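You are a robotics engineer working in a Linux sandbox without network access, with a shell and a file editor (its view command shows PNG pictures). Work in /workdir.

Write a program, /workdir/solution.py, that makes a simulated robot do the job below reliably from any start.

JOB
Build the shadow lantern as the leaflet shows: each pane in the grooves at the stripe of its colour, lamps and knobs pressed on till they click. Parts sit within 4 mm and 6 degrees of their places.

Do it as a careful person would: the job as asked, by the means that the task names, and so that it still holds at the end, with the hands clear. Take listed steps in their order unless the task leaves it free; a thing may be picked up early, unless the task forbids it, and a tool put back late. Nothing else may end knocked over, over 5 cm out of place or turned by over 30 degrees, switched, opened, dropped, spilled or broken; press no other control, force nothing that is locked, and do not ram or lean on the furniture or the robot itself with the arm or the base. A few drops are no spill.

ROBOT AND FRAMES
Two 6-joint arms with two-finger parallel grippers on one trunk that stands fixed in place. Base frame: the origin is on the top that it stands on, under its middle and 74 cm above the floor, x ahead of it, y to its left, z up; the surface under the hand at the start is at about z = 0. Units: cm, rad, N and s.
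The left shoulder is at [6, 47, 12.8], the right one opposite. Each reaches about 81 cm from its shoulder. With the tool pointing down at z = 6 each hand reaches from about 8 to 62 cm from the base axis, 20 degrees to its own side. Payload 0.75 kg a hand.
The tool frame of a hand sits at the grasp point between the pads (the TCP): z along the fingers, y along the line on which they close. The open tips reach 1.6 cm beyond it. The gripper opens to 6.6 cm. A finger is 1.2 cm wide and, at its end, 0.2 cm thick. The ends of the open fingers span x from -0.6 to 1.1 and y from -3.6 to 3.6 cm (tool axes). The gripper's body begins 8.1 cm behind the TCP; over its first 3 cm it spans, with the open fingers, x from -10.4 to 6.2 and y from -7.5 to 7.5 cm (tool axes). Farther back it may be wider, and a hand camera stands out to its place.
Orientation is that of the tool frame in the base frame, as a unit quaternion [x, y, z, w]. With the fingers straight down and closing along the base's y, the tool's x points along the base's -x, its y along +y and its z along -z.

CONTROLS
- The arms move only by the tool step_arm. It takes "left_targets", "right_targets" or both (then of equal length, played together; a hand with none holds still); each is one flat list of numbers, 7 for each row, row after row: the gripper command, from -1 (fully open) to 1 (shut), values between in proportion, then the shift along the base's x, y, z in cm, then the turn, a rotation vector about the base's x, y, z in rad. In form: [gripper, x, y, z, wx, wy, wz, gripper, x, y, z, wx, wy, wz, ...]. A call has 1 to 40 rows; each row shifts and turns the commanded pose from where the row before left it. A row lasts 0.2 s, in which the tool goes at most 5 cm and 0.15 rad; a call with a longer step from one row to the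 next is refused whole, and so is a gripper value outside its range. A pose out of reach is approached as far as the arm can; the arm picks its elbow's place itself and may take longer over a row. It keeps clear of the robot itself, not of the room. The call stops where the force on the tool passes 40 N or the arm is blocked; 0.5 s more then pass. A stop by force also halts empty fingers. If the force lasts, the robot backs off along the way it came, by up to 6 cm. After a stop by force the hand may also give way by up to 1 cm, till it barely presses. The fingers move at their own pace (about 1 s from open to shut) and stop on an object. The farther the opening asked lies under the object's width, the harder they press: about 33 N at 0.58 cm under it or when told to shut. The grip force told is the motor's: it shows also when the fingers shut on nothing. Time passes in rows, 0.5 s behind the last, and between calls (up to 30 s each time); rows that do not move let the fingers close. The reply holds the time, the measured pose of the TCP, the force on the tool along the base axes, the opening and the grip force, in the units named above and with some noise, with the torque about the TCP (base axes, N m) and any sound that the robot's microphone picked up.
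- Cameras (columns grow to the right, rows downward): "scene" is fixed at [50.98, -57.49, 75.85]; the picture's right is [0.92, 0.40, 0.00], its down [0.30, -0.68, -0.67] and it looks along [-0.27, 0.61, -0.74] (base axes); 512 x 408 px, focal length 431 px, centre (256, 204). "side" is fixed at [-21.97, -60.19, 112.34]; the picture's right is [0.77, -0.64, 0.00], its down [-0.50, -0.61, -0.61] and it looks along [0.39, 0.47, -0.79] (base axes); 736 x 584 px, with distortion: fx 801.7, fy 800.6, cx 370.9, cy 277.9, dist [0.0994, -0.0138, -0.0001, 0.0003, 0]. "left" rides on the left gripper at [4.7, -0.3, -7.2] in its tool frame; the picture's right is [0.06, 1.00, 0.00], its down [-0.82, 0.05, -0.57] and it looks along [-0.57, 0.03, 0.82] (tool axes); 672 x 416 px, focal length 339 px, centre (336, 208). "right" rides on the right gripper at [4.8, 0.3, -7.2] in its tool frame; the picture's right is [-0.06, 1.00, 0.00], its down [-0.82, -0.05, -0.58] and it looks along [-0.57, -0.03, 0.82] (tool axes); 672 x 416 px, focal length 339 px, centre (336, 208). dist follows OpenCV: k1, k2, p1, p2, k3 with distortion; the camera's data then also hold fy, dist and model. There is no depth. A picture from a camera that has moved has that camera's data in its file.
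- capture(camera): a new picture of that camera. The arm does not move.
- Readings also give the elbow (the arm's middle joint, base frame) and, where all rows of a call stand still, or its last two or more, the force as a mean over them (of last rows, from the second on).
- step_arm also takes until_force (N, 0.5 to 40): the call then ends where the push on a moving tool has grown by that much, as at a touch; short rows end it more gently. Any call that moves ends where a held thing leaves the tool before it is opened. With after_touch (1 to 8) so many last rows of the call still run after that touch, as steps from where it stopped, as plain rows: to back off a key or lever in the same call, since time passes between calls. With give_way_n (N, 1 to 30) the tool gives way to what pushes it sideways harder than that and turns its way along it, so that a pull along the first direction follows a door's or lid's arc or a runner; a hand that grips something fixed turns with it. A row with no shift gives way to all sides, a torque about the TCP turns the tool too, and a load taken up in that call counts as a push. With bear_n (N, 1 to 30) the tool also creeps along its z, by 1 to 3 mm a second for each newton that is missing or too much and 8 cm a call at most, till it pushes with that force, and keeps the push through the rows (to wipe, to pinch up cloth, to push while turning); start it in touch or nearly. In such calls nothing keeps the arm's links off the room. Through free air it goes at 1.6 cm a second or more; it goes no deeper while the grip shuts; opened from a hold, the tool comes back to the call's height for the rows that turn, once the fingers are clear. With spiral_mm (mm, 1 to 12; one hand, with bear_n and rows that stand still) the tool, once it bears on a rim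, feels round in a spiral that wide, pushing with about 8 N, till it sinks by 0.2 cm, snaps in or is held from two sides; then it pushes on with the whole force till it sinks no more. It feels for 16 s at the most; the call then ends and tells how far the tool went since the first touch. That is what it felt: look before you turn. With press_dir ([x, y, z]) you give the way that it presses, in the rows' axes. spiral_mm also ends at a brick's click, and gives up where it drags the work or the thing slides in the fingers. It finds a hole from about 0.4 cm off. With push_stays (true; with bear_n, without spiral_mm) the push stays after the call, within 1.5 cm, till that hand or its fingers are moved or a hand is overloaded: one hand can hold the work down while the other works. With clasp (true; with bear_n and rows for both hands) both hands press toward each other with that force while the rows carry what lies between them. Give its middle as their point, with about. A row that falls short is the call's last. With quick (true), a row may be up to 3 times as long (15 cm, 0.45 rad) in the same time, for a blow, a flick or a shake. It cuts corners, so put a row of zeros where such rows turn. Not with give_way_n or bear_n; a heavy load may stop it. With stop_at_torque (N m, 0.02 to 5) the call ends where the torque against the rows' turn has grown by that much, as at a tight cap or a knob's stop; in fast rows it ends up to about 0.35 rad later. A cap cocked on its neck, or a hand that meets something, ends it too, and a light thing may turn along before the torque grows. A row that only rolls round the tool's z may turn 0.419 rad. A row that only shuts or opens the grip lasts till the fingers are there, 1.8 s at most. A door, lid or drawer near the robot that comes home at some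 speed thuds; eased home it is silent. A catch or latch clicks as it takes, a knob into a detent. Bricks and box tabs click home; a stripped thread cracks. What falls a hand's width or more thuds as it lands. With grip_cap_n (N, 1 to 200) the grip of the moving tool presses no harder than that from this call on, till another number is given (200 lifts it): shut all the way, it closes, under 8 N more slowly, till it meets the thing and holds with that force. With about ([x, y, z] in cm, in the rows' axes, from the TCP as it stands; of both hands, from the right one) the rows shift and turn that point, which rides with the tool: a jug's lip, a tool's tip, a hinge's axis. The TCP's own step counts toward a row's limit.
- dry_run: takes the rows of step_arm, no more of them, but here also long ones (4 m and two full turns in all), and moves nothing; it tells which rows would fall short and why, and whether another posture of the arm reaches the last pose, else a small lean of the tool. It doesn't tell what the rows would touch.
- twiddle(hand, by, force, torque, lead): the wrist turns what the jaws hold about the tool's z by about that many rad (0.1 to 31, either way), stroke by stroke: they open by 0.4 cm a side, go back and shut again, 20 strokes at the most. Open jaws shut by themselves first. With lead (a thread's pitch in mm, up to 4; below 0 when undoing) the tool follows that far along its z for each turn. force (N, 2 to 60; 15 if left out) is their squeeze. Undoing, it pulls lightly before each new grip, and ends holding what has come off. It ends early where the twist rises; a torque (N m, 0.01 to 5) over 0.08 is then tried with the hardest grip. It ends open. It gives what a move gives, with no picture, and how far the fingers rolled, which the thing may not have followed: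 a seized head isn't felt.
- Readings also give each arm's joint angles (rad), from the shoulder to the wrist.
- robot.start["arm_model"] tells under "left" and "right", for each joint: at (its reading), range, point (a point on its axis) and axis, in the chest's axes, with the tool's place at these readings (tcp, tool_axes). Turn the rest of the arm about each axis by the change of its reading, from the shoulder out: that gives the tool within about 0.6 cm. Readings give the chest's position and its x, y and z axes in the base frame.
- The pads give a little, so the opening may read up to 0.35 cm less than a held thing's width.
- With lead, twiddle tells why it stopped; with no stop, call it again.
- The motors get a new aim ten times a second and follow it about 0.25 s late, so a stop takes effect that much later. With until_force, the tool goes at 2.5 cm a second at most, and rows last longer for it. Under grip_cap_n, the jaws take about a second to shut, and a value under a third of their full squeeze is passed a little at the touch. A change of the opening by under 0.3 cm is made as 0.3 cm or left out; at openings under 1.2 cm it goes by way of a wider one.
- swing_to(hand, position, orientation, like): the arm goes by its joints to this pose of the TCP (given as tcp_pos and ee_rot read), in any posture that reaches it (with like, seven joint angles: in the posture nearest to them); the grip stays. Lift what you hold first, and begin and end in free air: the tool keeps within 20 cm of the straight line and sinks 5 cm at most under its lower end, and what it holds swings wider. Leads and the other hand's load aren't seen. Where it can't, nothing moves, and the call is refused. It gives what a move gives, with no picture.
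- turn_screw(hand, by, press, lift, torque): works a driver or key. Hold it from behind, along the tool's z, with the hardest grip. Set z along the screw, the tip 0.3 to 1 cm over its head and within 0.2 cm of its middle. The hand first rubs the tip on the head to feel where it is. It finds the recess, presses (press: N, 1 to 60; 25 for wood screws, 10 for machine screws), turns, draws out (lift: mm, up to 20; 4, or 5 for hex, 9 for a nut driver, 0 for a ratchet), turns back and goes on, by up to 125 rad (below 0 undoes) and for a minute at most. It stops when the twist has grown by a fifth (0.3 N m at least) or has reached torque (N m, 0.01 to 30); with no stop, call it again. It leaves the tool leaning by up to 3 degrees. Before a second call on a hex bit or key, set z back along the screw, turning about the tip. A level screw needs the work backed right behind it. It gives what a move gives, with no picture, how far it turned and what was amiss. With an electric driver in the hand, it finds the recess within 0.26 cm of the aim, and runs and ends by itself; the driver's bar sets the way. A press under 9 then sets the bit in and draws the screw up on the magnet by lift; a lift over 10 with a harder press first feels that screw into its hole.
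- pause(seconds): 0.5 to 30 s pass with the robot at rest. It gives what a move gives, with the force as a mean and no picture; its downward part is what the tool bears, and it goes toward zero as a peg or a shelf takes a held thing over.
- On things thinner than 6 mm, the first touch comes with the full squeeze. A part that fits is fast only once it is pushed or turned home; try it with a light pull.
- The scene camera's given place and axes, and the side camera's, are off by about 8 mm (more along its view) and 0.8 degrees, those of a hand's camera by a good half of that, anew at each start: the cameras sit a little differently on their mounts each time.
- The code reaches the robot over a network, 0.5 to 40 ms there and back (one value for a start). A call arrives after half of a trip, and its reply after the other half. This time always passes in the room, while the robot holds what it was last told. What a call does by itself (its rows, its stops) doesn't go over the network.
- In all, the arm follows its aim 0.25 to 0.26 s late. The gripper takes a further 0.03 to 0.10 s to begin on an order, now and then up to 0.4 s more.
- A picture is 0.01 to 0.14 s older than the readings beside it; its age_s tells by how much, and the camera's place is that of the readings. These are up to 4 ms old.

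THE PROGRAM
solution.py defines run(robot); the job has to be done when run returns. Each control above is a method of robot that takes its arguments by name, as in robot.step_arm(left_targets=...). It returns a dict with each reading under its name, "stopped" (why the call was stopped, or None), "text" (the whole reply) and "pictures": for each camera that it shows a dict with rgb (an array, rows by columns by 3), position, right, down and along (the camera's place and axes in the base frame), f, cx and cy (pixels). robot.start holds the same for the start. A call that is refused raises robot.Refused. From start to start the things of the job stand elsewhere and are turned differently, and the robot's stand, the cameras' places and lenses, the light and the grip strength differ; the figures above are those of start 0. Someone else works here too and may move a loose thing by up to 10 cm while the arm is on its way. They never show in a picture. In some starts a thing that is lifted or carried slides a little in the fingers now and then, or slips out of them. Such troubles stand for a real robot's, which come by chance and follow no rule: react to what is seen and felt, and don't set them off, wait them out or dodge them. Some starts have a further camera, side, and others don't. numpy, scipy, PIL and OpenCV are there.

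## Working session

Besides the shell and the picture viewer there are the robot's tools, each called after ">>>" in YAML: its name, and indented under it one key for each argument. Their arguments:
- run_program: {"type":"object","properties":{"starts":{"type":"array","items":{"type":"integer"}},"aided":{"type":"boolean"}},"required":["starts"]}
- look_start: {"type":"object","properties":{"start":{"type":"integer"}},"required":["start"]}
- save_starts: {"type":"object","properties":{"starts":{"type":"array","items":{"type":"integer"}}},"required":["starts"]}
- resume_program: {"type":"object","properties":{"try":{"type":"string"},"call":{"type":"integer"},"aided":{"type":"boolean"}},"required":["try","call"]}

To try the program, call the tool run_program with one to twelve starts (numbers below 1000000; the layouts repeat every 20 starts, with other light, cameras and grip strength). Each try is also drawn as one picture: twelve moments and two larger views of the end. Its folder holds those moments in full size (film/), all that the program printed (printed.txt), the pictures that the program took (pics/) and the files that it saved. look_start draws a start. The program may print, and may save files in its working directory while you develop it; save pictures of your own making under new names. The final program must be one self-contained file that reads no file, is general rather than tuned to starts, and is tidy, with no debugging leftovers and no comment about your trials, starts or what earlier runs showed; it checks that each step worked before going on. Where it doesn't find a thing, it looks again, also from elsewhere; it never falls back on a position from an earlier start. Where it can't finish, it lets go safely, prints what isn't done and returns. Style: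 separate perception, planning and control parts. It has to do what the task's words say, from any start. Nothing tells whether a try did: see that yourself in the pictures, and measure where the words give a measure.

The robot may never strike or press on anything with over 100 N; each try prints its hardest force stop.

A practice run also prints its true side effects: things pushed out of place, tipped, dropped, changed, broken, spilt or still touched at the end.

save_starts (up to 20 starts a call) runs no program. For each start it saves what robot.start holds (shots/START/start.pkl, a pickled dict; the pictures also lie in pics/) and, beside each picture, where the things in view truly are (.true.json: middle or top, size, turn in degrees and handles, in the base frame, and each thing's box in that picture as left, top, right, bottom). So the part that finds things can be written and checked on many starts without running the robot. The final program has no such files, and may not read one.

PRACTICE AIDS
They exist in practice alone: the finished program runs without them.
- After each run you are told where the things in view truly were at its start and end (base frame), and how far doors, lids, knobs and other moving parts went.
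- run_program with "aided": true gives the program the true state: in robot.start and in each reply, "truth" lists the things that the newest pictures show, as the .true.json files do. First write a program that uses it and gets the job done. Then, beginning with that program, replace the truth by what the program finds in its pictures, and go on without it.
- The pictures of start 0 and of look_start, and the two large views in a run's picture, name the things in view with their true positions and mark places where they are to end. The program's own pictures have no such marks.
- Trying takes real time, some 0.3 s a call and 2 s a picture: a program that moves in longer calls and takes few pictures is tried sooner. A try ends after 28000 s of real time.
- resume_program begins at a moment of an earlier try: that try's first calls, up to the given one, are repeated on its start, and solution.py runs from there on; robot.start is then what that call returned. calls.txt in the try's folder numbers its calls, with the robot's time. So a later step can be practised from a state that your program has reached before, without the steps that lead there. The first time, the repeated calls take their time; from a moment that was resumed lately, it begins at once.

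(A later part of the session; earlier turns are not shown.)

```bash
cd /workdir; ls; wc -l src/*.py dev/*.py | tail -60; cat src/k_builder.py
```

```text
dev
mont.py
old
pics
runs
shots
solution.py
src
src_old1
start0
summ.py
v
zoom.py
   132 src/f_arm.py
   147 src/g_scene.py
   227 src/h_planning.py
   106 src/i_drive.py
    95 src/j_survey.py
   184 src/k_builder.py
    16 dev/a1.py
    21 dev/a2.py
    13 dev/a4.py
    25 dev/a5.py
    11 dev/a6.py
     4 dev/build.py
    27 dev/c1.py
    13 dev/c2.py
     9 dev/c3.py
    53 dev/c4.py
    23 dev/c5.py
     8 dev/c6.py
     8 dev/calls.py
    30 dev/e1.py
    46 dev/e2.py
    25 dev/e3.py
    29 dev/e4.py
    11 dev/hand.py
    54 dev/harness.py
    18 dev/k1.py
    15 dev/k2.py
    23 dev/k3.py
    12 dev/k4.py
    11 dev/k5.py
    17 dev/k6.py
     3 dev/k7.py
    27 dev/kin.py
    24 dev/m1.py
    14 dev/m2.py
    28 dev/m3.py
    40 dev/m4.py
    26 dev/m_base.py
    60 dev/m_finger.py
   101 dev/meas.py
    12 dev/p1.py
    13 dev/p2.py
    12 dev/sum.py
    14 dev/t1.py
     8 dev/t2.py
    32 dev/t3.py
    17 dev/t4.py
     7 dev/t5.py
     6 dev/t6.py
    38 dev/t7.py
    68 dev/util.py
    20 dev/v1.py
     5 dev/x_exp.py
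    15 dev/x_hand.py
    24 dev/x_id.py
    23 dev/x_id2.py
    26 dev/x_show.py
    10 dev/x_survey.py
    49 dev/xlib.py
  2989 total


# ======================================================================================
# Control 3: taking a part and seating it
# ======================================================================================

PECKS = 30


class Builder(Surveyor):

    def reach(self, arm, T):
        q = arm.joints_for(T)
        if q is None:
            raise Setback(f"a pose is beyond the {arm.hand} arm's reach")
        return q

    def take(self, plan):
        scene, arm, part, kind = self.scene, plan.arm, plan.part, plan.part.kind
        drive = self.drives[arm]
        drive.fingers(kind.opening)
        self.go(arm, self.reach(arm, backed(plan.grasp(), 6)))
        scene.belief.loosen(part.pose, spread(0.12, 0.03, 0.3, 0.5))
        share, points = scene.study([scene.photograph(arm)], [part], search)[part]
        print("  before grasp", round(share, 2), points, part.middle)
        if share < SEEN:
            raise Setback(f"the {kind.name} is not where it was")
        drive.line(backed(plan.grasp(), 2.5))
        drive.line(plan.grasp(), pace=0.8)
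        print("  grasp error", twist_between(plan.grasp(), arm.pose()))
        drive.fingers(0, kind.squeeze)
        print("  gap", arm.gap, "error", twist_between(plan.grasp(), arm.pose()))
        if abs(arm.gap - kind.width + 0.1) > 0.45:
            raise Setback(f"the fingers missed the {kind.name}")
        slip = inverse(arm.pose()) @ plan.grasp() @ rigid(None, PINCH)
        slip = rigid(rot_y(rotvec(slip[:3, :3])[1]), slip[:3, 3] * (1, 0, 1))
        scene.put(part, slip, kind.grip_doubt, arm, inverse(plan.pinch))
        drive.line(shifted(arm.pose(), kind.lift * UP), free=False)

    def held_at(self, plan, rise):
        """The tool's pose with the part that far over the mouth of its seat."""
        return shifted(mouth(self.scene, plan), rise * UP) @ inverse(plan.part.on_parent)

    def depth(self, plan):
        tip = plan.part.kind.tip * UP
        return (apply(mouth(self.scene, plan), tip) - apply(plan.part.T, tip))[2]

    def bring(self, plan):
        kind = plan.part.kind
        self.go(plan.arm, self.reach(plan.arm, self.held_at(plan, kind.clear - kind.entry)))
        self.drives[plan.arm].line(self.held_at(plan, 1.1))

    def subjects(self, plan):
        return [plan.part, self.scene.base] + hosts_of(self.scene, plan.part.kind, plan.seat)

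    def unsettle(self, plan):
        """Allows for the held part, the hosts and the base having shifted at a touch."""
        scene = self.scene
        scene.belief.loosen(plan.part.pose, plan.part.kind.grip_doubt * (0.5, 0.2, 0.5, 0.4, 0.8, 0.4))
        scene.belief.loosen(scene.base.pose, spread(0.04, 0, 0, 0.25))
        for host in self.subjects(plan)[2:]:
            scene.belief.loosen(host.pose, spread(0.015, 0, 0.2, 0.7))

    def look(self, plan, arm, method=search):
        scene, part = self.scene, plan.part  # DBG
        found = self.scene.study([self.scene.photograph(arm)], self.subjects(plan), method)
        print("  look", arm.hand, [np.round(v, 2).tolist() for v in found.values()], "doubt %.3f" % misgiving(scene, plan), "grip", twist_between(rigid(None, PINCH), part.pose.T), "off", self.off(plan))  # DBG
        return found

    def observe(self, plan):
        """Measures the held part against its seat, with both hands' cameras."""
        scene, observer = self.scene, self.scene.other(plan.arm)
        scene.belief.loosen(plan.part.pose, 0.6 * plan.part.kind.grip_doubt)
        scene.belief.loosen(scene.base.pose, spread(0.05, 0, 0, 0.3))
        self.look(plan, plan.arm)
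        for count in range(3):
            doubt = misgiving(scene, plan)
            if count and doubt < 0.03:
                break
            hope, q = best_view(scene, plan, self.subjects(plan))
            if q is None or count and hope > 0.85 * doubt:
                break
            self.go(observer, q)
            self.look(plan, observer, Fit if count else search)

    def hover(self, plan, offset):
        """Brings the part down to just over a spot at the mouth of its seat, till it comes to rest there."""
        high, low = (shifted(self.held_at(plan, rise), offset) for rise in (0.9, 0.35))
        tip = apply(plan.part.on_parent, plan.part.kind.tip * UP)
        for count in range(5):
            self.drives[plan.arm].line(*[high] * int(self.depth(plan) > -0.7), low, pace=0.5, slack=False)
            miss = apply(plan.arm.pose(), tip) - apply(low, tip)
            print("    hover", (10 * miss).round(1), end="")  # DBG
            if np.linalg.norm(miss * (1, 1, 0.4)) < 0.1 + 0.02 * count:
                break
        print()  # DBG

    def sink(self, plan, offset):
        """Lowers the part in short steps till something bears it; gives how far it then is over its seat."""
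        arm, entry, borne = plan.arm, plan.part.kind.entry, False
        depth, unladen = self.depth(plan), arm.force[2]
        while not borne and depth < entry:
            goal = min(max(0.22, depth + np.clip(0.6 * depth, 0.3, 1.5)), entry + 0.25)
            self.drives[arm].line(shifted(self.held_at(plan, -goal), offset), pace=0.5, free=False, slack=False)
            step, depth = goal - depth, self.depth(plan)
            borne = goal - depth > 0.65 * step or goal - depth > 0.12 and arm.force[2] > unladen + 3.5
            print("      sink %.2f" % goal, self.off(plan), "F", arm.force)  # DBG
        return entry - depth

    def insert(self, plan):
        """Pecks in a widening pattern till the part goes down to its seat, with a fresh look now and then."""
        kind = plan.part.kind
        for count in range(PECKS):
            if count and count % (2 if kind.lever > 3 else 4) == 0:
                self.drives[plan.arm].line(self.held_at(plan, 1.0), pace=0.5)
                self.unsettle(plan)
                for arm in self.drives:
                    self.look(plan, arm)
            offset = 0.045 * np.sqrt(max(0, count - 1)) * heading(2.4 * count)
            print("   peck", count, (10 * offset[:2]).round(1), end="")  # DBG
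            self.hover(plan, offset)
            left = self.sink(plan, offset)
            if 0.35 < left < kind.entry - 0.35:
                left = self.sink(plan, offset)
            if left < 0.35:
                return
        raise Setback(f"the {kind.name} does not find its seat")

    def press(self, plan):
        """Pushes harder and harder till the part clicks."""
        arm, drive, posture = plan.arm, self.drives[plan.arm], plan.arm.q
        foot = (forward(arm.hand, posture) @ plan.part.on_parent)[:3, 3]
        drive.sounds.clear()
        for force in range(10, plan.part.kind.press + 1, 5):
            drive.push(posture, foot, force)
            print("    push", force, self.off(plan), "F", arm.force)  # DBG
            if any(word in sound for sound in drive.sounds for word in ("snap", "click")):
                return
        raise Setback(f"the {plan.part.kind.name} does not click")

    def release(self, plan):
        scene, arm, part, drive = self.scene, plan.arm, plan.part, self.drives[plan.arm]
        drive.relax()
        drive.fingers(part.kind.release)
        scene.put(part, plan.seat, spread(0.05, 0.15, 0.4, 2 * bool(part.kind.period)), scene.base)
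        tool = arm.pose()
        drive.line(backed(tool, 2), pace=0.6)
        drive.line(backed(tool, 5))

    def confirm(self, plan):
        """Checks with both cameras that the part sits where it should."""
        scene, part = self.scene, plan.part
        scene.belief.loosen(scene.base.pose, spread(0.1, 0, 0, 0.6))
        share, points = scene.study([scene.photograph(arm) for arm in self.drives], [part, scene.base], search)[part]
        miss = twist_between(plan.seat, part.on_parent)
        print("  confirm", round(share, 2), points, miss)  # DBG
        if share < SEEN or np.linalg.norm(miss[:3]) > 0.35 or lean_of(part.on_parent) > 5 * DEG:
            raise Setback(f"the {part.kind.name} is not seen at its seat")

    def install(self, kind, seat):
        scene = self.scene
        plan = plan_move(scene, [t for t in scene.things if t.kind is kind and t.parent is not scene.base], seat)
        print(kind.name, plan.arm.hand, "tilt %.0f cost %.1f" % (np.degrees(np.arccos(-plan.pinch[2, 2])), plan.cost), seat[:3, 3])  # DBG
        (self.rest if plan.arm.hand == kind.hand else self.park)(scene.other(plan.arm))
        self.take(plan)
        self.bring(plan)
        self.observe(plan)
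        mark(self, plan, "over")  # DBG
        self.insert(plan)
        if kind.press:
            self.press(plan)
        self.release(plan)
        self.confirm(plan)
        mark(self, plan, "done")  # DBG

    def agenda(self):
        """The seats in the leaflet's order; within a step, the far ones first."""
        base = self.scene.base.T
        return [task for step in LEAFLET for task in
                sorted(step, key=lambda task: -np.linalg.norm((base @ task[1])[:3, 3] - SHOULDERS[task[0].hand]))]

    def off(self, plan):  # DBG
        tip, M, T = plan.part.kind.tip * UP, mouth(self.scene, plan), plan.part.T  # DBG
        return np.r_[10 * (apply(T, tip) - apply(M, tip)), 1000 * rotvec(T[:3, :3] @ M[:3, :3].T)].round(1)  # DBG
```

```bash
cd /workdir; cat src/i_drive.py src/j_survey.py
```

```text
# ======================================================================================
# Control 1: moving soft, sticky joints
# ======================================================================================

class Setback(Exception):
    """A step did not go as planned; it may be tried again."""


def eased(count):
    return (1 - np.cos(np.pi * np.arange(1, count + 1) / count)) / 2


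class Drive:
    """Commands one arm. A joint rests at its command less a sag and less a drag against its last motion."""

    SAG = np.array([0, -8, 15, 0, -22, 0]) * 1e-3
    DRAG = np.array([3, 10, 8, 3, 3.5, 2]) * 1e-3
    SCATTER = np.array([1.5, 2, 2.5, 2.5, 3, 3]) * 1e-3
    DRIFT = np.array([0.008, 0.025, 0.025, 0.012, 0.02, 0.012])  # of the sag, with the arm's travel
    STIFFNESS = np.array([100, 265, 290, 55, 110, 20]) * 100.0   # N cm / rad

    def __init__(self, robot, arm, arms, start):
        self.robot, self.arm, self.arms, self.hand = robot, arm, arms, arm.hand
        self.aim = rigid(DOWN, start[arm.hand + "_tcp_pos"])
        self.sag, self.drag = self.SAG.copy(), self.DRAG.copy()
        self.doubt = np.tile(np.diag([0.01, 0.003]) ** 2, (6, 1, 1))
        self.grip, self.sounds = -1.0, []

    def send(self, commands, **options):
        """Plays joint commands, one for each row."""
        for first in range(0, len(commands), 40):
            rows, aims = [], [self.aim] + [forward(self.hand, c) for c in commands[first:first + 40]]
            for a, b in zip(aims, aims[1:]):
                rows += [self.grip, *(b[:3, 3] - a[:3, 3]), *rotvec(b[:3, :3] @ a[:3, :3].T)]
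            self._call(rows, **options)
            self.aim = aims[-1]

    def _call(self, rows, **options):
        reply = self.robot.step_arm(**{self.hand + "_targets": [float(x) for x in rows]}, **options)
        for arm in self.arms:
            arm.read(reply)
        self.sounds += [line for line in reply["text"].splitlines() if line.startswith("heard")]
        if extra(reply): print("      text", extra(reply))  # DBG
        if reply["stopped"] or "out of reach" in reply["text"]:
            self.aim = forward(self.hand, self.arm.q)
            self.doubt[:, 0, 0] += 0.005 ** 2
            raise Setback(f"the {self.hand} arm was stopped ({reply['stopped']})")

    def _play(self, legs, free, slack=True):
        """Plays legs of postures. A free move touches nothing; with slack it ends with the joints unloaded."""
        start = last = self.arm.q
        commands, ways = [], np.zeros(6)
        for leg in legs:
            steps = np.diff([last, *leg], axis=0)
            for posture, step in zip(leg, steps):
                ways = np.where(np.abs(steps).sum(0) > 0.0015, np.sign(step), ways)
                commands.append(posture + self.sag + self.drag * ways)
            last = leg[-1]
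        self.send(commands + commands[-1:] + [last + self.sag] * slack)
        if free:
            self._learn(last - self.arm.q, ways, np.abs(last - start).max())

    def _learn(self, shortfall, ways, travel):
        """A Kalman update of each joint's sag and drag."""
        self.doubt[:, 0, 0] += (0.0009 + self.DRIFT * travel) ** 2
        self.doubt[:, 1, 1] += (0.0002 + 0.001 * travel) ** 2
        slope = np.c_[np.ones(6), ways]
        link = np.einsum("jab,jb->ja", self.doubt, slope)
        gain = link / ((link * slope).sum(1) + self.SCATTER ** 2 + (self.drag * (ways == 0)) ** 2)[:, None]
        self.sag += gain[:, 0] * shortfall
        self.drag = np.clip(self.drag + gain[:, 1] * shortfall, 0.001, 0.018)
        self.doubt -= gain[:, :, None] * link[:, None]

    def follow(self, path, pace=3.5):
        """Goes from posture to posture through free air, at most pace cm a row."""
        self._play([a + eased(int(1.5 * stride(self.hand, a, b) / pace) + 2)[:, None] * (b - a)
                    for a, b in zip([self.arm.q, *path], path)], True)

    def line(self, *poses, pace=1.0, free=True, slack=True):
        """Takes the tool straight from pose to pose."""
        legs = []
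        for a, b in zip([self.arm.pose(), *poses], poses):
            twist = twist_between(a, b)
            count = int(1.5 * max(np.linalg.norm(twist[:3]), 20 * np.linalg.norm(twist[3:])) / pace) + 2
            legs.append([self.arm.joints_for(nudged(a, twist * share)) for share in eased(count)])
            if any(q is None for q in legs[-1]):
                raise Setback(f"a straight move is beyond the {self.hand} arm's reach")
        self._play(legs, free, slack)

    def push(self, posture, point, force):
        """Bears down at a point on the tool, with each joint commanded just so far that it keeps the posture."""
        torques = -force * jacobian(self.hand, posture, point)[2]
        self._ramp(posture + self.sag + torques / self.STIFFNESS)

    def relax(self):
        self._ramp(self.arm.q + self.sag)

    def _ramp(self, command):
        start = backward(self.hand, self.aim)
        self.send([*(start + eased(4)[:, None] * (command - start)), command])

    def fingers(self, gap, squeeze=200):
        self.grip = float(np.clip(1 - 2 * gap / OPEN, -1, 1))
        self._call([self.grip, 0, 0, 0, 0, 0, 0], grip_cap_n=squeeze)


# ======================================================================================
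# Control 2: looking around
# ======================================================================================

# Viewpoints as (swing, tilt, distance); the swing is outward for positive values.
BASE_VIEWS = [(0, 5, 34), (50, 22, 37), (-35, 8, 34), (80, 5, 33), (0, 25, 38), (25, 12, 35)]
TRAY_VIEWS = {"right": [((20, -24, 2), 20, 5, 32), ((30, -32, 2), -45, 10, 33), ((35, -22, 4), 45, 10, 32), ((26, -22, 2), -50, 10, 33)],
              "left": [((22, 26, 2), 0, 5, 32), ((24, 16, 2), 45, 10, 33), ((37, 20, 4), 45, 15, 34), ((34, 18, 3), -30, 10, 33)]}
REST_VIEWS = [(0, 28, 43), (20, 25, 43), (0, 20, 45), (40, 20, 45)]
PARKED = np.array([0.3, -0.7, 2.0, 0, 1.3, 0])
STANDS = (PANE_RACK, POST_RACK, SPINDLE_BLOCK)
LOOSE = {DRUM: 1, FRAME: 1, WHEEL: 1, LAMP: 2, KNOB: 4}


class Surveyor:
    """Moves the cameras about to find the base and the parts."""

    def __init__(self, robot):
        self.scene = Scene(robot)
        arms = list(self.scene.arms.values())
        self.drives = {arm: Drive(robot, arm, arms, robot.start) for arm in arms}

    def go(self, arm, q):
        if np.abs(q - arm.q).max() > 0.01:
            self.drives[arm].follow(Space(self.scene, arm).route(q))

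    def face(self, arm, target, views):
        """Brings the camera to the first of these viewpoints that is free; says whether there was one."""
        space, outward = Space(self.scene, arm), -np.sign(SHOULDERS[arm.hand][1])
        for swing, tilt, distance in views:
            q = viewpoint(arm, np.array(target, float), outward * swing, tilt, distance)
            if q is not None and space.clearance(q) >= ROOM:
                self.go(arm, q)
                return True
        return False

    def site(self):
        base = self.scene.base
        return base.middle if base else np.append(np.mean(AREAS["base"], 1), DECK)

    def rest(self, arm):
        """Draws an arm back to its own side, from where it overlooks the base."""
        if not self.face(arm, self.site(), REST_VIEWS):
            raise Setback(f"the {arm.hand} arm cannot draw back")

    def park(self, arm):
        """Draws an arm so far out that the other one can work on its side."""
        self.go(arm, PARKED * (np.sign(-SHOULDERS[arm.hand][1]), 1, 1, 1, 1, 1))

    def calibrate(self, arm):
        """Learns the arm's errors from the base and the fingers as its camera sees them."""
        scene, sightings = self.scene, 0
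        for view in BASE_VIEWS:
            if sightings < 3 and self.face(arm, self.site(), [view]):
                shots = [scene.photograph(arm)]
                print(arm.hand, "fingers", np.round(scene.study(shots, [arm], search if not sightings else Fit)[arm], 2))
                if scene.base is None:
                    scene.base = next(iter(scene.find(BASE, shots, AREAS["base"], slack=1.0)), None)
                    sightings += scene.base is not None
                else:
                    found = scene.study(shots, [scene.base], search)[scene.base]
                    print(arm.hand, "base", np.round(found, 2))
                    sightings += found[0] >= SEEN
        if sightings < 2:
            raise Setback(f"the {arm.hand} camera does not find the base")

    def missing(self, arm):
        kinds = [thing.kind for thing in self.scene.things]
        wanted = {**dict.fromkeys(STANDS, 1), **LOOSE}
        return {kind: n - kinds.count(kind) for kind, n in wanted.items() if kind.hand == arm.hand and n > kinds.count(kind)}

    def scan(self, arm):
        """Looks over the arm's side, again from elsewhere while something is missing."""
        for turn in (0, 30, -25):
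            if not self.missing(arm):
                break
            shots = [self.scene.photograph(arm) for target, swing, tilt, distance in TRAY_VIEWS[arm.hand]
                     if self.face(arm, target, [(swing + turn, tilt, distance), (turn, 5, distance + 2)])]
            for kind, count in self.missing(arm).items():
                if kind in STANDS:
                    self.scene.find_stand(kind, shots, AREAS[arm.hand])
                else:
                    self.scene.find(kind, shots, AREAS[arm.hand], count)

    def survey(self):
        scene = self.scene
        for hand in ("right", "left"):
            arm = scene.arms[hand]
            self.rest(scene.other(arm))
            self.calibrate(arm)
            self.scan(arm)
        scene.surveyed = True
        scene.depth = max(thing.hull().high[:, 0].max() for thing in scene.things)
```

```bash
cd /workdir; cat src/e_kit.py src/f_arm.py src/g_scene.py
```

```text
# ======================================================================================
# The kit: how each kind of part rests, is held and is seated
# ======================================================================================

TRAY = 0.4
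DECK = 2.4
CORNER = 4.91
SHOULDER = 13.28


@dataclass(eq=False)
class Kind:
    name: str
    shape: Shape
    hand: str
    period: float        # the turn that leaves it the same; 0 for a round part
    rest: float          # the height of its foot as the kit comes
    lift: float = 0      # how far it must rise to come free
    width: float = 0     # between the pads
    pinches: tuple = ()  # (x, y, z, azimuth) of the points where it may be held
    tip: float = 0       # the height of the point that finds the seat
    entry: float = 0     # how far over its seat it first meets the rim
    clear: float = 0     # how far over its seat it may come in from the side
    squeeze: float = 200
    soft: bool = False   # it gives in the grip
    press: float = 0     # the most that its click may take, in N
    host: object = None  # the kind of part that it is set on, if not the base
    span: float = 0      # from its axis to the points that must find the seat

    @property
    def opening(self):
        return min(OPEN, self.width + 1.6)

    @property
    def release(self):
        return min(OPEN, self.width + 1.0)

    @property
    def lever(self):
        return abs(self.pinches[0][2] - self.tip) + self.span

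    @property
    def grip_doubt(self):
        """How far it may sit from its planned place between the pads; a long part pivots more easily."""
        return np.array([0.15, 0.04, 0.15, 0.008, 0.008 + 0.003 * self.lever, 0.008])

    @property
    def gauge(self):
        """Turns a twist of the part into errors in cm that matter at its seat."""
        sway = adjoint(rigid(None, -self.tip * UP))
        return np.diag([1, 1, 0.3, 1.0, 1.0, self.span]) @ sway


BASE = Kind("base", base_shape(), "right", np.pi, 0)
LAMP = Kind("lamp", lamp_shape(), "right", 0, TRAY, 2.0, 1.4, ((0, 0, 1.6, 0),), 0, 1.02, 2.7, press=45)
SPINDLE = Kind("spindle", spindle_shape(), "right", 0, 0.7, 3.2, 1.2, ((0, 0, 9.4, 0),), 0, 1.8, 6.3)
DRUM = Kind("drum", drum_shape(), "right", 0, TRAY, 2.0, 5.8, ((0, 0, 5.2, 0),), 6.4, 2.05, 9.6, squeeze=8, soft=True, host=SPINDLE)
WHEEL = Kind("vane wheel", wheel_shape(), "right", 0, 1.2, 2.0, 5.6, ((0, 0, 0.6, 0),), 0, 1.4, 3.0, squeeze=8, host=SPINDLE)
POST = Kind("post", post_shape(), "left", np.pi / 2, 0.7, 3.2, 1.76, ((0, 0, 11.2, 0), (0, 0, 11.9, 0)), 0, 1.8, 3.5, span=0.9)
PANE_PINCHES = tuple((0, y, 9.6, np.pi / 2) for y in (0, 1.5, -1.5))
RED_PANE = Kind("red pane", pane_shape(RED), "right", np.pi, 0.7, 3.4, 0.3, PANE_PINCHES, 0, 10.88, 14.2, span=4.3, host=POST)
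YELLOW_PANE = replace(RED_PANE, name="yellow pane", shape=pane_shape(YELLOW))
FRAME = Kind("top frame", frame_shape(), "left", np.pi / 2, 1.15, 2.5, 2.16,
             ((-4.98, 0, 0.5, np.pi / 2), (4.98, 0, 0.5, np.pi / 2)), 0, 2.2, 3.6, span=6.9, host=POST)
KNOB = Kind("knob", knob_shape(), "left", 0, TRAY, 3.5, 1.7, ((0, 0, 1.35, 0),), 0, 1.4, 2.8, press=45, host=POST)

CORNERS = [(x * CORNER, y * CORNER) for x, y in itertools.product((1, -1), repeat=2)]

# The leaflet's steps in their order: each lists kinds of parts with their seats on the base.
LEAFLET = [
    [(LAMP, upright(x, 0, 2.78)) for x in (1.76, -1.76)],
    [(SPINDLE, upright(z=0.6))],
    [(DRUM, upright(z=5.0))],
    [(WHEEL, upright(z=12.0))],
    [(POST, upright(x, y, 0.6)) for x, y in CORNERS],
    [((YELLOW_PANE, RED_PANE)[k % 2], upright(yaw=k * np.pi / 2) @ upright(CORNER, 0, DECK)) for k in range(4)],
    [(FRAME, upright(z=SHOULDER))],
    [(KNOB, upright(x, y, SHOULDER + 0.8)) for x, y in CORNERS],
]


@dataclass(eq=False)
class Stand:
    """A wooden block that holds parts upright in a row of slots."""
    name: str
    shape: Shape
    hand: str
    period: float
    kinds: tuple
    slots: list

    def filled(self, contrast):
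        return Shape.joined([(self.shape, np.eye(4))] + [(self.kinds[0].shape, slot) for slot in self.slots], contrast)


ROW = (-7.5, -2.5, 2.5, 7.5)
PANE_RACK = Stand("pane rack", block_shape(9, 5.4, 2.2), "right", np.pi, (RED_PANE, YELLOW_PANE), [upright(x, 0, 0.3) for x in ROW])
POST_RACK = Stand("post rack", block_shape(9.77, 1.61, 2.0), "left", np.pi, (POST,), [upright(x, 0, 0.3) for x in ROW])
SPINDLE_BLOCK = Stand("spindle block", block_shape(1.39, 1.39, 2.05), "right", np.pi / 2, (SPINDLE,), [upright(z=0.3)])


# ======================================================================================
# Kinematics: the arm as its motors read it, and as it truly stands
# ======================================================================================

SHOULDERS = {"left": np.array([6, 47, 12.8]), "right": np.array([6, -47, 12.8])}
UPPER_ARM, LOWER_ARM, HAND = np.array([5.955, 0, 30]), 30.0, 19.97
JOINT_LOW = np.array([-2.9, -1.7, 0.5, -2.0, 0.25, -2.9])
JOINT_HIGH = np.array([2.9, 1.17, 2.8, 2.0, 2.1, 2.9])
DOWN = np.diag([-1.0, 1.0, -1.0])
OPEN = 6.6

# How far each link may truly lie from its nominal place, shoulder to tool: cm, then rad.
LINK_ERRORS = np.array([[0.4, 0.3, 0.12, 0.004, 0.01, 0.02], [0.1, 0.05, 0.05, 0.002, 0.02, 0.002],
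                        [0.15, 0.05, 0.1, 0.002, 0.025, 0.002], [0.1, 0.05, 0.1, 0.002, 0.003, 0.05],
                        [0.03, 0.03, 0.03, 0.002, 0.035, 0.002], [0.03, 0.03, 0.03, 0.002, 0.002, 0.04],
                        [0.1, 0.05, 0.1, 0.004, 0.005, 0.002]])
MOUNT_ERROR = np.array([0.4, 0.4, 0.4, 0.008, 0.008, 0.008])
READING_ERROR = np.array([0.02, 0.02, 0.02, 0.0006, 0.0006, 0.0006])
POSE_NOISE, JOINT_NOISE = np.repeat([0.01, 0.001], 3), 0.00055
MIRROR = {"left": np.array([-1, 1, 1, -1, 1, -1]), "right": np.ones(6)}


def links(hand, q):
    return [rigid(None, SHOULDERS[hand]), rigid(rot_z(q[0])), rigid(rot_y(q[1]), rot_y(q[1]) @ UPPER_ARM),
            rigid(rot_y(q[2]), rot_y(q[2]) @ UP * LOWER_ARM), rigid(rot_z(q[3])), rigid(rot_y(q[4])),
            rigid(rot_z(q[5]), HAND * UP)]


def forward(hand, q):
    return np.linalg.multi_dot(links(hand, q))


def backward(hand, T):
    """The joint angles for a pose, with the elbow up; None where it is out of reach."""
    wrist = T[:3, 3] - HAND * T[:3, 2] - SHOULDERS[hand]
    upper, crook = np.linalg.norm(UPPER_ARM), np.arctan2(UPPER_ARM[0], UPPER_ARM[2])
    cosine = (wrist @ wrist - upper ** 2 - LOWER_ARM ** 2) / (2 * upper * LOWER_ARM)
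    if abs(cosine) > 1:
        return None
    bend, swing = np.arccos(cosine), np.arctan2(wrist[1], wrist[0])
    pitch = (np.arctan2(np.hypot(*wrist[:2]), wrist[2]) - crook
             - np.arctan2(LOWER_ARM * np.sin(bend), upper + LOWER_ARM * cosine))
    M = (rot_z(swing) @ rot_y(pitch + bend + crook)).T @ T[:3, :3]
    return np.array([swing, pitch, bend + crook, np.arctan2(M[1, 2], M[0, 2]), np.arccos(np.clip(M[2, 2], -1, 1)),
                     np.arctan2(M[2, 1], -M[2, 0])])


def within_range(q):
    return (q > JOINT_LOW).all() and (q < JOINT_HIGH).all()


def jacobian(hand, q, point):
    """The motion of a point on the tool (3 rows) and the tool's turn (3 rows) with each joint."""
    frames = list(itertools.accumulate(links(hand, q), np.matmul))
    axes = np.array([frame[:3, k] for frame, k in zip(frames, (2, 1, 1, 2, 1, 2))])
    return np.r_[np.cross(axes, point - np.array([frame[:3, 3] for frame in frames[:6]])).T, axes.T]


def read_pose(reply, hand):
    return rigid(Rotation.from_quat(reply[hand + "_ee_rot"]).as_matrix(), reply[hand + "_tcp_pos"])


def read_joints(reply, hand):
    """The joint angles that best suit both their own rounded readings and the tool's pose."""
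    q = np.delete(reply[hand + "_joint angles"], 2) * MIRROR[hand]
    read, nominal = read_pose(reply, hand), forward(hand, q)
    miss = np.r_[read[:3, 3] - nominal[:3, 3], rotvec(read[:3, :3] @ nominal[:3, :3].T)] / POSE_NOISE
    slope = jacobian(hand, q, nominal[:3, 3]) / POSE_NOISE[:, None]
    return q + np.linalg.solve(slope.T @ slope + np.eye(6) / JOINT_NOISE ** 2, slope.T @ miss)


def camera_pose(picture):
    axes = np.array([picture["right"], picture["down"], picture["along"]]).T
    return rigid(Rotation.from_matrix(axes).as_matrix(), picture["position"])


def tool_turn(azimuth, tilt):
    """The fingers lean from straight down toward the azimuth, with the camera behind them."""
    return rot_z(azimuth) @ rot_y(-tilt) @ DOWN


class Arm:
    """What is known of one arm: its readings, the errors of its links and its camera's mount."""

    def __init__(self, hand, belief, start):
        self.hand, self.belief = hand, belief
        self.errors = [belief.add(np.eye(4), deviations) for deviations in LINK_ERRORS]
        picture = start["pictures"][hand]
        self.lens = {key: picture[key] for key in ("f", "cx", "cy")}
        self.nominal_mount = inverse(read_pose(start, hand)) @ camera_pose(picture)
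        self.mount = belief.add(self.nominal_mount, MOUNT_ERROR)
        self.jitters, self.noted = [], None
        self.read(start)

    def read(self, reply):
        self.q = read_joints(reply, self.hand)
        self.gap = reply[self.hand + "_finger_gap"]
        self.force = np.array(reply[self.hand + "_ft_force"])

    def chain(self, q=None):
        nominal = links(self.hand, self.q if q is None else q)
        return tuple(pose for link, error in zip(nominal, self.errors) for pose in (Pose(link), error))

    def stance(self):
        """The chain for the present readings, with their small error as an uncertain pose."""
        if self.noted is None or np.abs(self.q - self.noted[0]).max() > 0.0025:
            self.jitters.append(self.belief.add(np.eye(4), READING_ERROR))
            if len(self.jitters) > 6:
                self.belief.drop(self.jitters.pop(0))
            self.noted = self.q, self.chain() + (self.jitters[-1],)
        return self.noted[1]

    def pose(self, q=None):
        return composed(self.chain(q))

    def joints_for(self, T):
        """The readings at which the tool truly has this pose; None where it cannot."""
        nominal = shifted(T, 2 * unit(SHOULDERS[self.hand] - T[:3, 3]))
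        for _ in range(3):
            q = backward(self.hand, nominal)
            if q is None:
                return None
            nominal = T @ inverse(self.pose(q)) @ nominal
        q = backward(self.hand, nominal)
        return q if q is not None and within_range(q) else None

    def items(self, chain, own_view):
        fingers = [Item(shape, chain + (Pose(upright(y=side * self.gap / 2)),), False, 0.12, self)
                   for side, shape in FINGERS.items()]
        return fingers if own_view else fingers + [Item(PALM, chain, False, 0.3), Item(FOREARM, chain[:8], False, 0.3)]


# ======================================================================================
# Perception 4: the scene, and finding things in it
# ======================================================================================

AREAS = {"base": ((10, 42), (-14, 10)), "right": ((7, 47), (-48, -8)), "left": ((7, 47), (-2, 42))}
SEEN = 0.55  # the share of a thing's edges that must be found for it to count as seen


class Thing:
    """Something that stands on the table, sits on another thing or is held by an arm."""

    def __init__(self, kind):
        self.kind, self.parent, self.pose, self.offset = kind, None, None, None

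    def chain(self, stances=None):
        if isinstance(self.parent, Arm):
            above = stances[self.parent] if stances else self.parent.chain()
        else:
            above = self.parent.chain(stances) if self.parent else ()
        return above + (self.pose, self.offset)

    @property
    def T(self):
        return composed(self.chain())

    @property
    def shape(self):
        if isinstance(self.parent, Arm) and self.kind.soft:
            return self.kind.shape.squashed((self.parent.gap + D["sg"]) / self.kind.width)
        return self.kind.shape

    @property
    def on_parent(self):
        return self.pose.T @ self.offset.T

    @property
    def middle(self):
        corners = self.kind.shape.corners
        return apply(self.T, (corners.min(0) + corners.max(0)) / 2)

    def hull(self):
        return self.kind.shape.hull.at(self.T)


class Scene:
    """All that is known of the arms and the things."""

    def __init__(self, robot):
        self.robot, self.belief = robot, Belief()
        self.arms = {hand: Arm(hand, self.belief, robot.start) for hand in SHOULDERS}
        self.things, self.base, self.surveyed, self.depth = [], None, False, 36

    def other(self, arm):
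        return next(other for other in self.arms.values() if other is not arm)

    def on(self, parent):
        return [thing for thing in self.things if thing.parent is parent]

    def put(self, thing, T, deviations, parent=None, offset=np.eye(4)):
        """Enters a thing at an uncertain pose on its parent, followed by a fixed offset."""
        self.belief.drop(thing.pose)
        thing.parent, thing.pose, thing.offset = parent, self.belief.add(T, deviations), Pose(offset)
        if thing not in self.things:
            self.things.append(thing)
        return thing

    def forget(self, thing):
        for child in self.on(thing):
            self.forget(child)
        self.belief.drop(thing.pose)
        self.things.remove(thing)

    def photograph(self, arm):
        picture = self.robot.capture(camera=arm.hand)["pictures"][arm.hand]
        arm.q = backward(arm.hand, camera_pose(picture) @ inverse(arm.nominal_mount))
        return self._shot(picture, arm, {each: each.stance() for each in self.arms.values()})

    def imagine(self, arm, q):
        """The shot, without a picture, that an arm would take in some posture."""
        other = self.other(arm)
        return self._shot(arm.lens, arm, {arm: arm.chain(q), other: other.stance()})

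    def _shot(self, picture, arm, stances):
        shot = Shot(picture, stances[arm] + (arm.mount,))
        shot.arm, shot.stances = arm, stances
        shot.bodies = [item for each, chain in stances.items() for item in each.items(chain, each is arm)]
        return shot

    def stage(self, shots, subjects):
        """Fills the shots with all that is known; the subjects (things, or an arm for its fingers) are fitted."""
        for shot in shots:
            shot.items = shot.bodies + [Item(t.shape, t.chain(shot.stances), owner=t) for t in self.things]
            for item in shot.items:
                item.fitted = item.owner in subjects

    def study(self, shots, subjects, method=Fit):
        """Corrects the belief by the subjects that are seen. Gives each one's share of found edges and their count."""
        subjects, found = list(subjects), {}
        while subjects:
            self.stage(shots, subjects)
            fit = method(self.belief, shots)
            found.update({subject: fit.share(subject) for subject in subjects})
            doubtful = [subject for subject in subjects if found[subject][1] and found[subject][0] < SEEN]
            if not doubtful:
                self.belief.accept(fit)
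                break
            subjects.remove(min(doubtful, key=found.get))
        return found

    def vacant(self, hull, allowed=0.3):
        return all(hull.distance(thing.hull(), 1) > -allowed for thing in self.things)

    def find(self, kind, shots, area, count=1, slack=0.5):
        """Looks for free-standing things of a kind and enters those it is sure of."""
        self.stage(shots, ())
        found = []
        for x, y, yaw, _ in sweep(shots, kind.shape, kind.rest, kind.period, area, 0.3 if kind.clear < 3 and 0 < kind.width < 2 else 0.45):
            T = upright(x, y, kind.rest, yaw)
            if len(found) < count and self.vacant(kind.shape.hull.at(T)):
                thing = self.put(Thing(kind), T, spread(slack, 0.06, 0.3, 4 * slack * bool(kind.period)))
                share, points = self.study(shots, [thing], search)[thing]
                print("   ", kind.name, T[:2, 3].round(1), round(_, 2), round(share, 2), points)
                if share >= SEEN and points >= 12:
                    found.append(thing)
                else:
                    self.forget(thing)
        return found

    def find_stand(self, stand, shots, area):
        """Looks for a stand and enters it with the parts in its slots."""
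        self.stage(shots, ())
        filled = Kind(stand.name, stand.filled(WARM if len(stand.kinds) > 1 else RED), stand.hand, stand.period, TRAY)
        holder = next(iter(self.find(filled, shots, area)), None)
        if holder:
            holder.kind = stand
            parts = [self.put(Thing(stand.kinds[0]), slot, spread(0.06, 0.04, 1, 1), holder) for slot in stand.slots]
            for part in parts:
                part.kind = max(stand.kinds, key=lambda kind: self._likeness(part, kind, shots))
            print("      ", [(p.kind.name, np.round(v, 2)) for p, v in self.study(shots, parts).items()])
        return holder

    def _likeness(self, thing, kind, shots):
        thing.kind = kind
        self.stage(shots, [thing])
        return Fit(self.belief, shots, (3, 2)).share(thing)[0]
```

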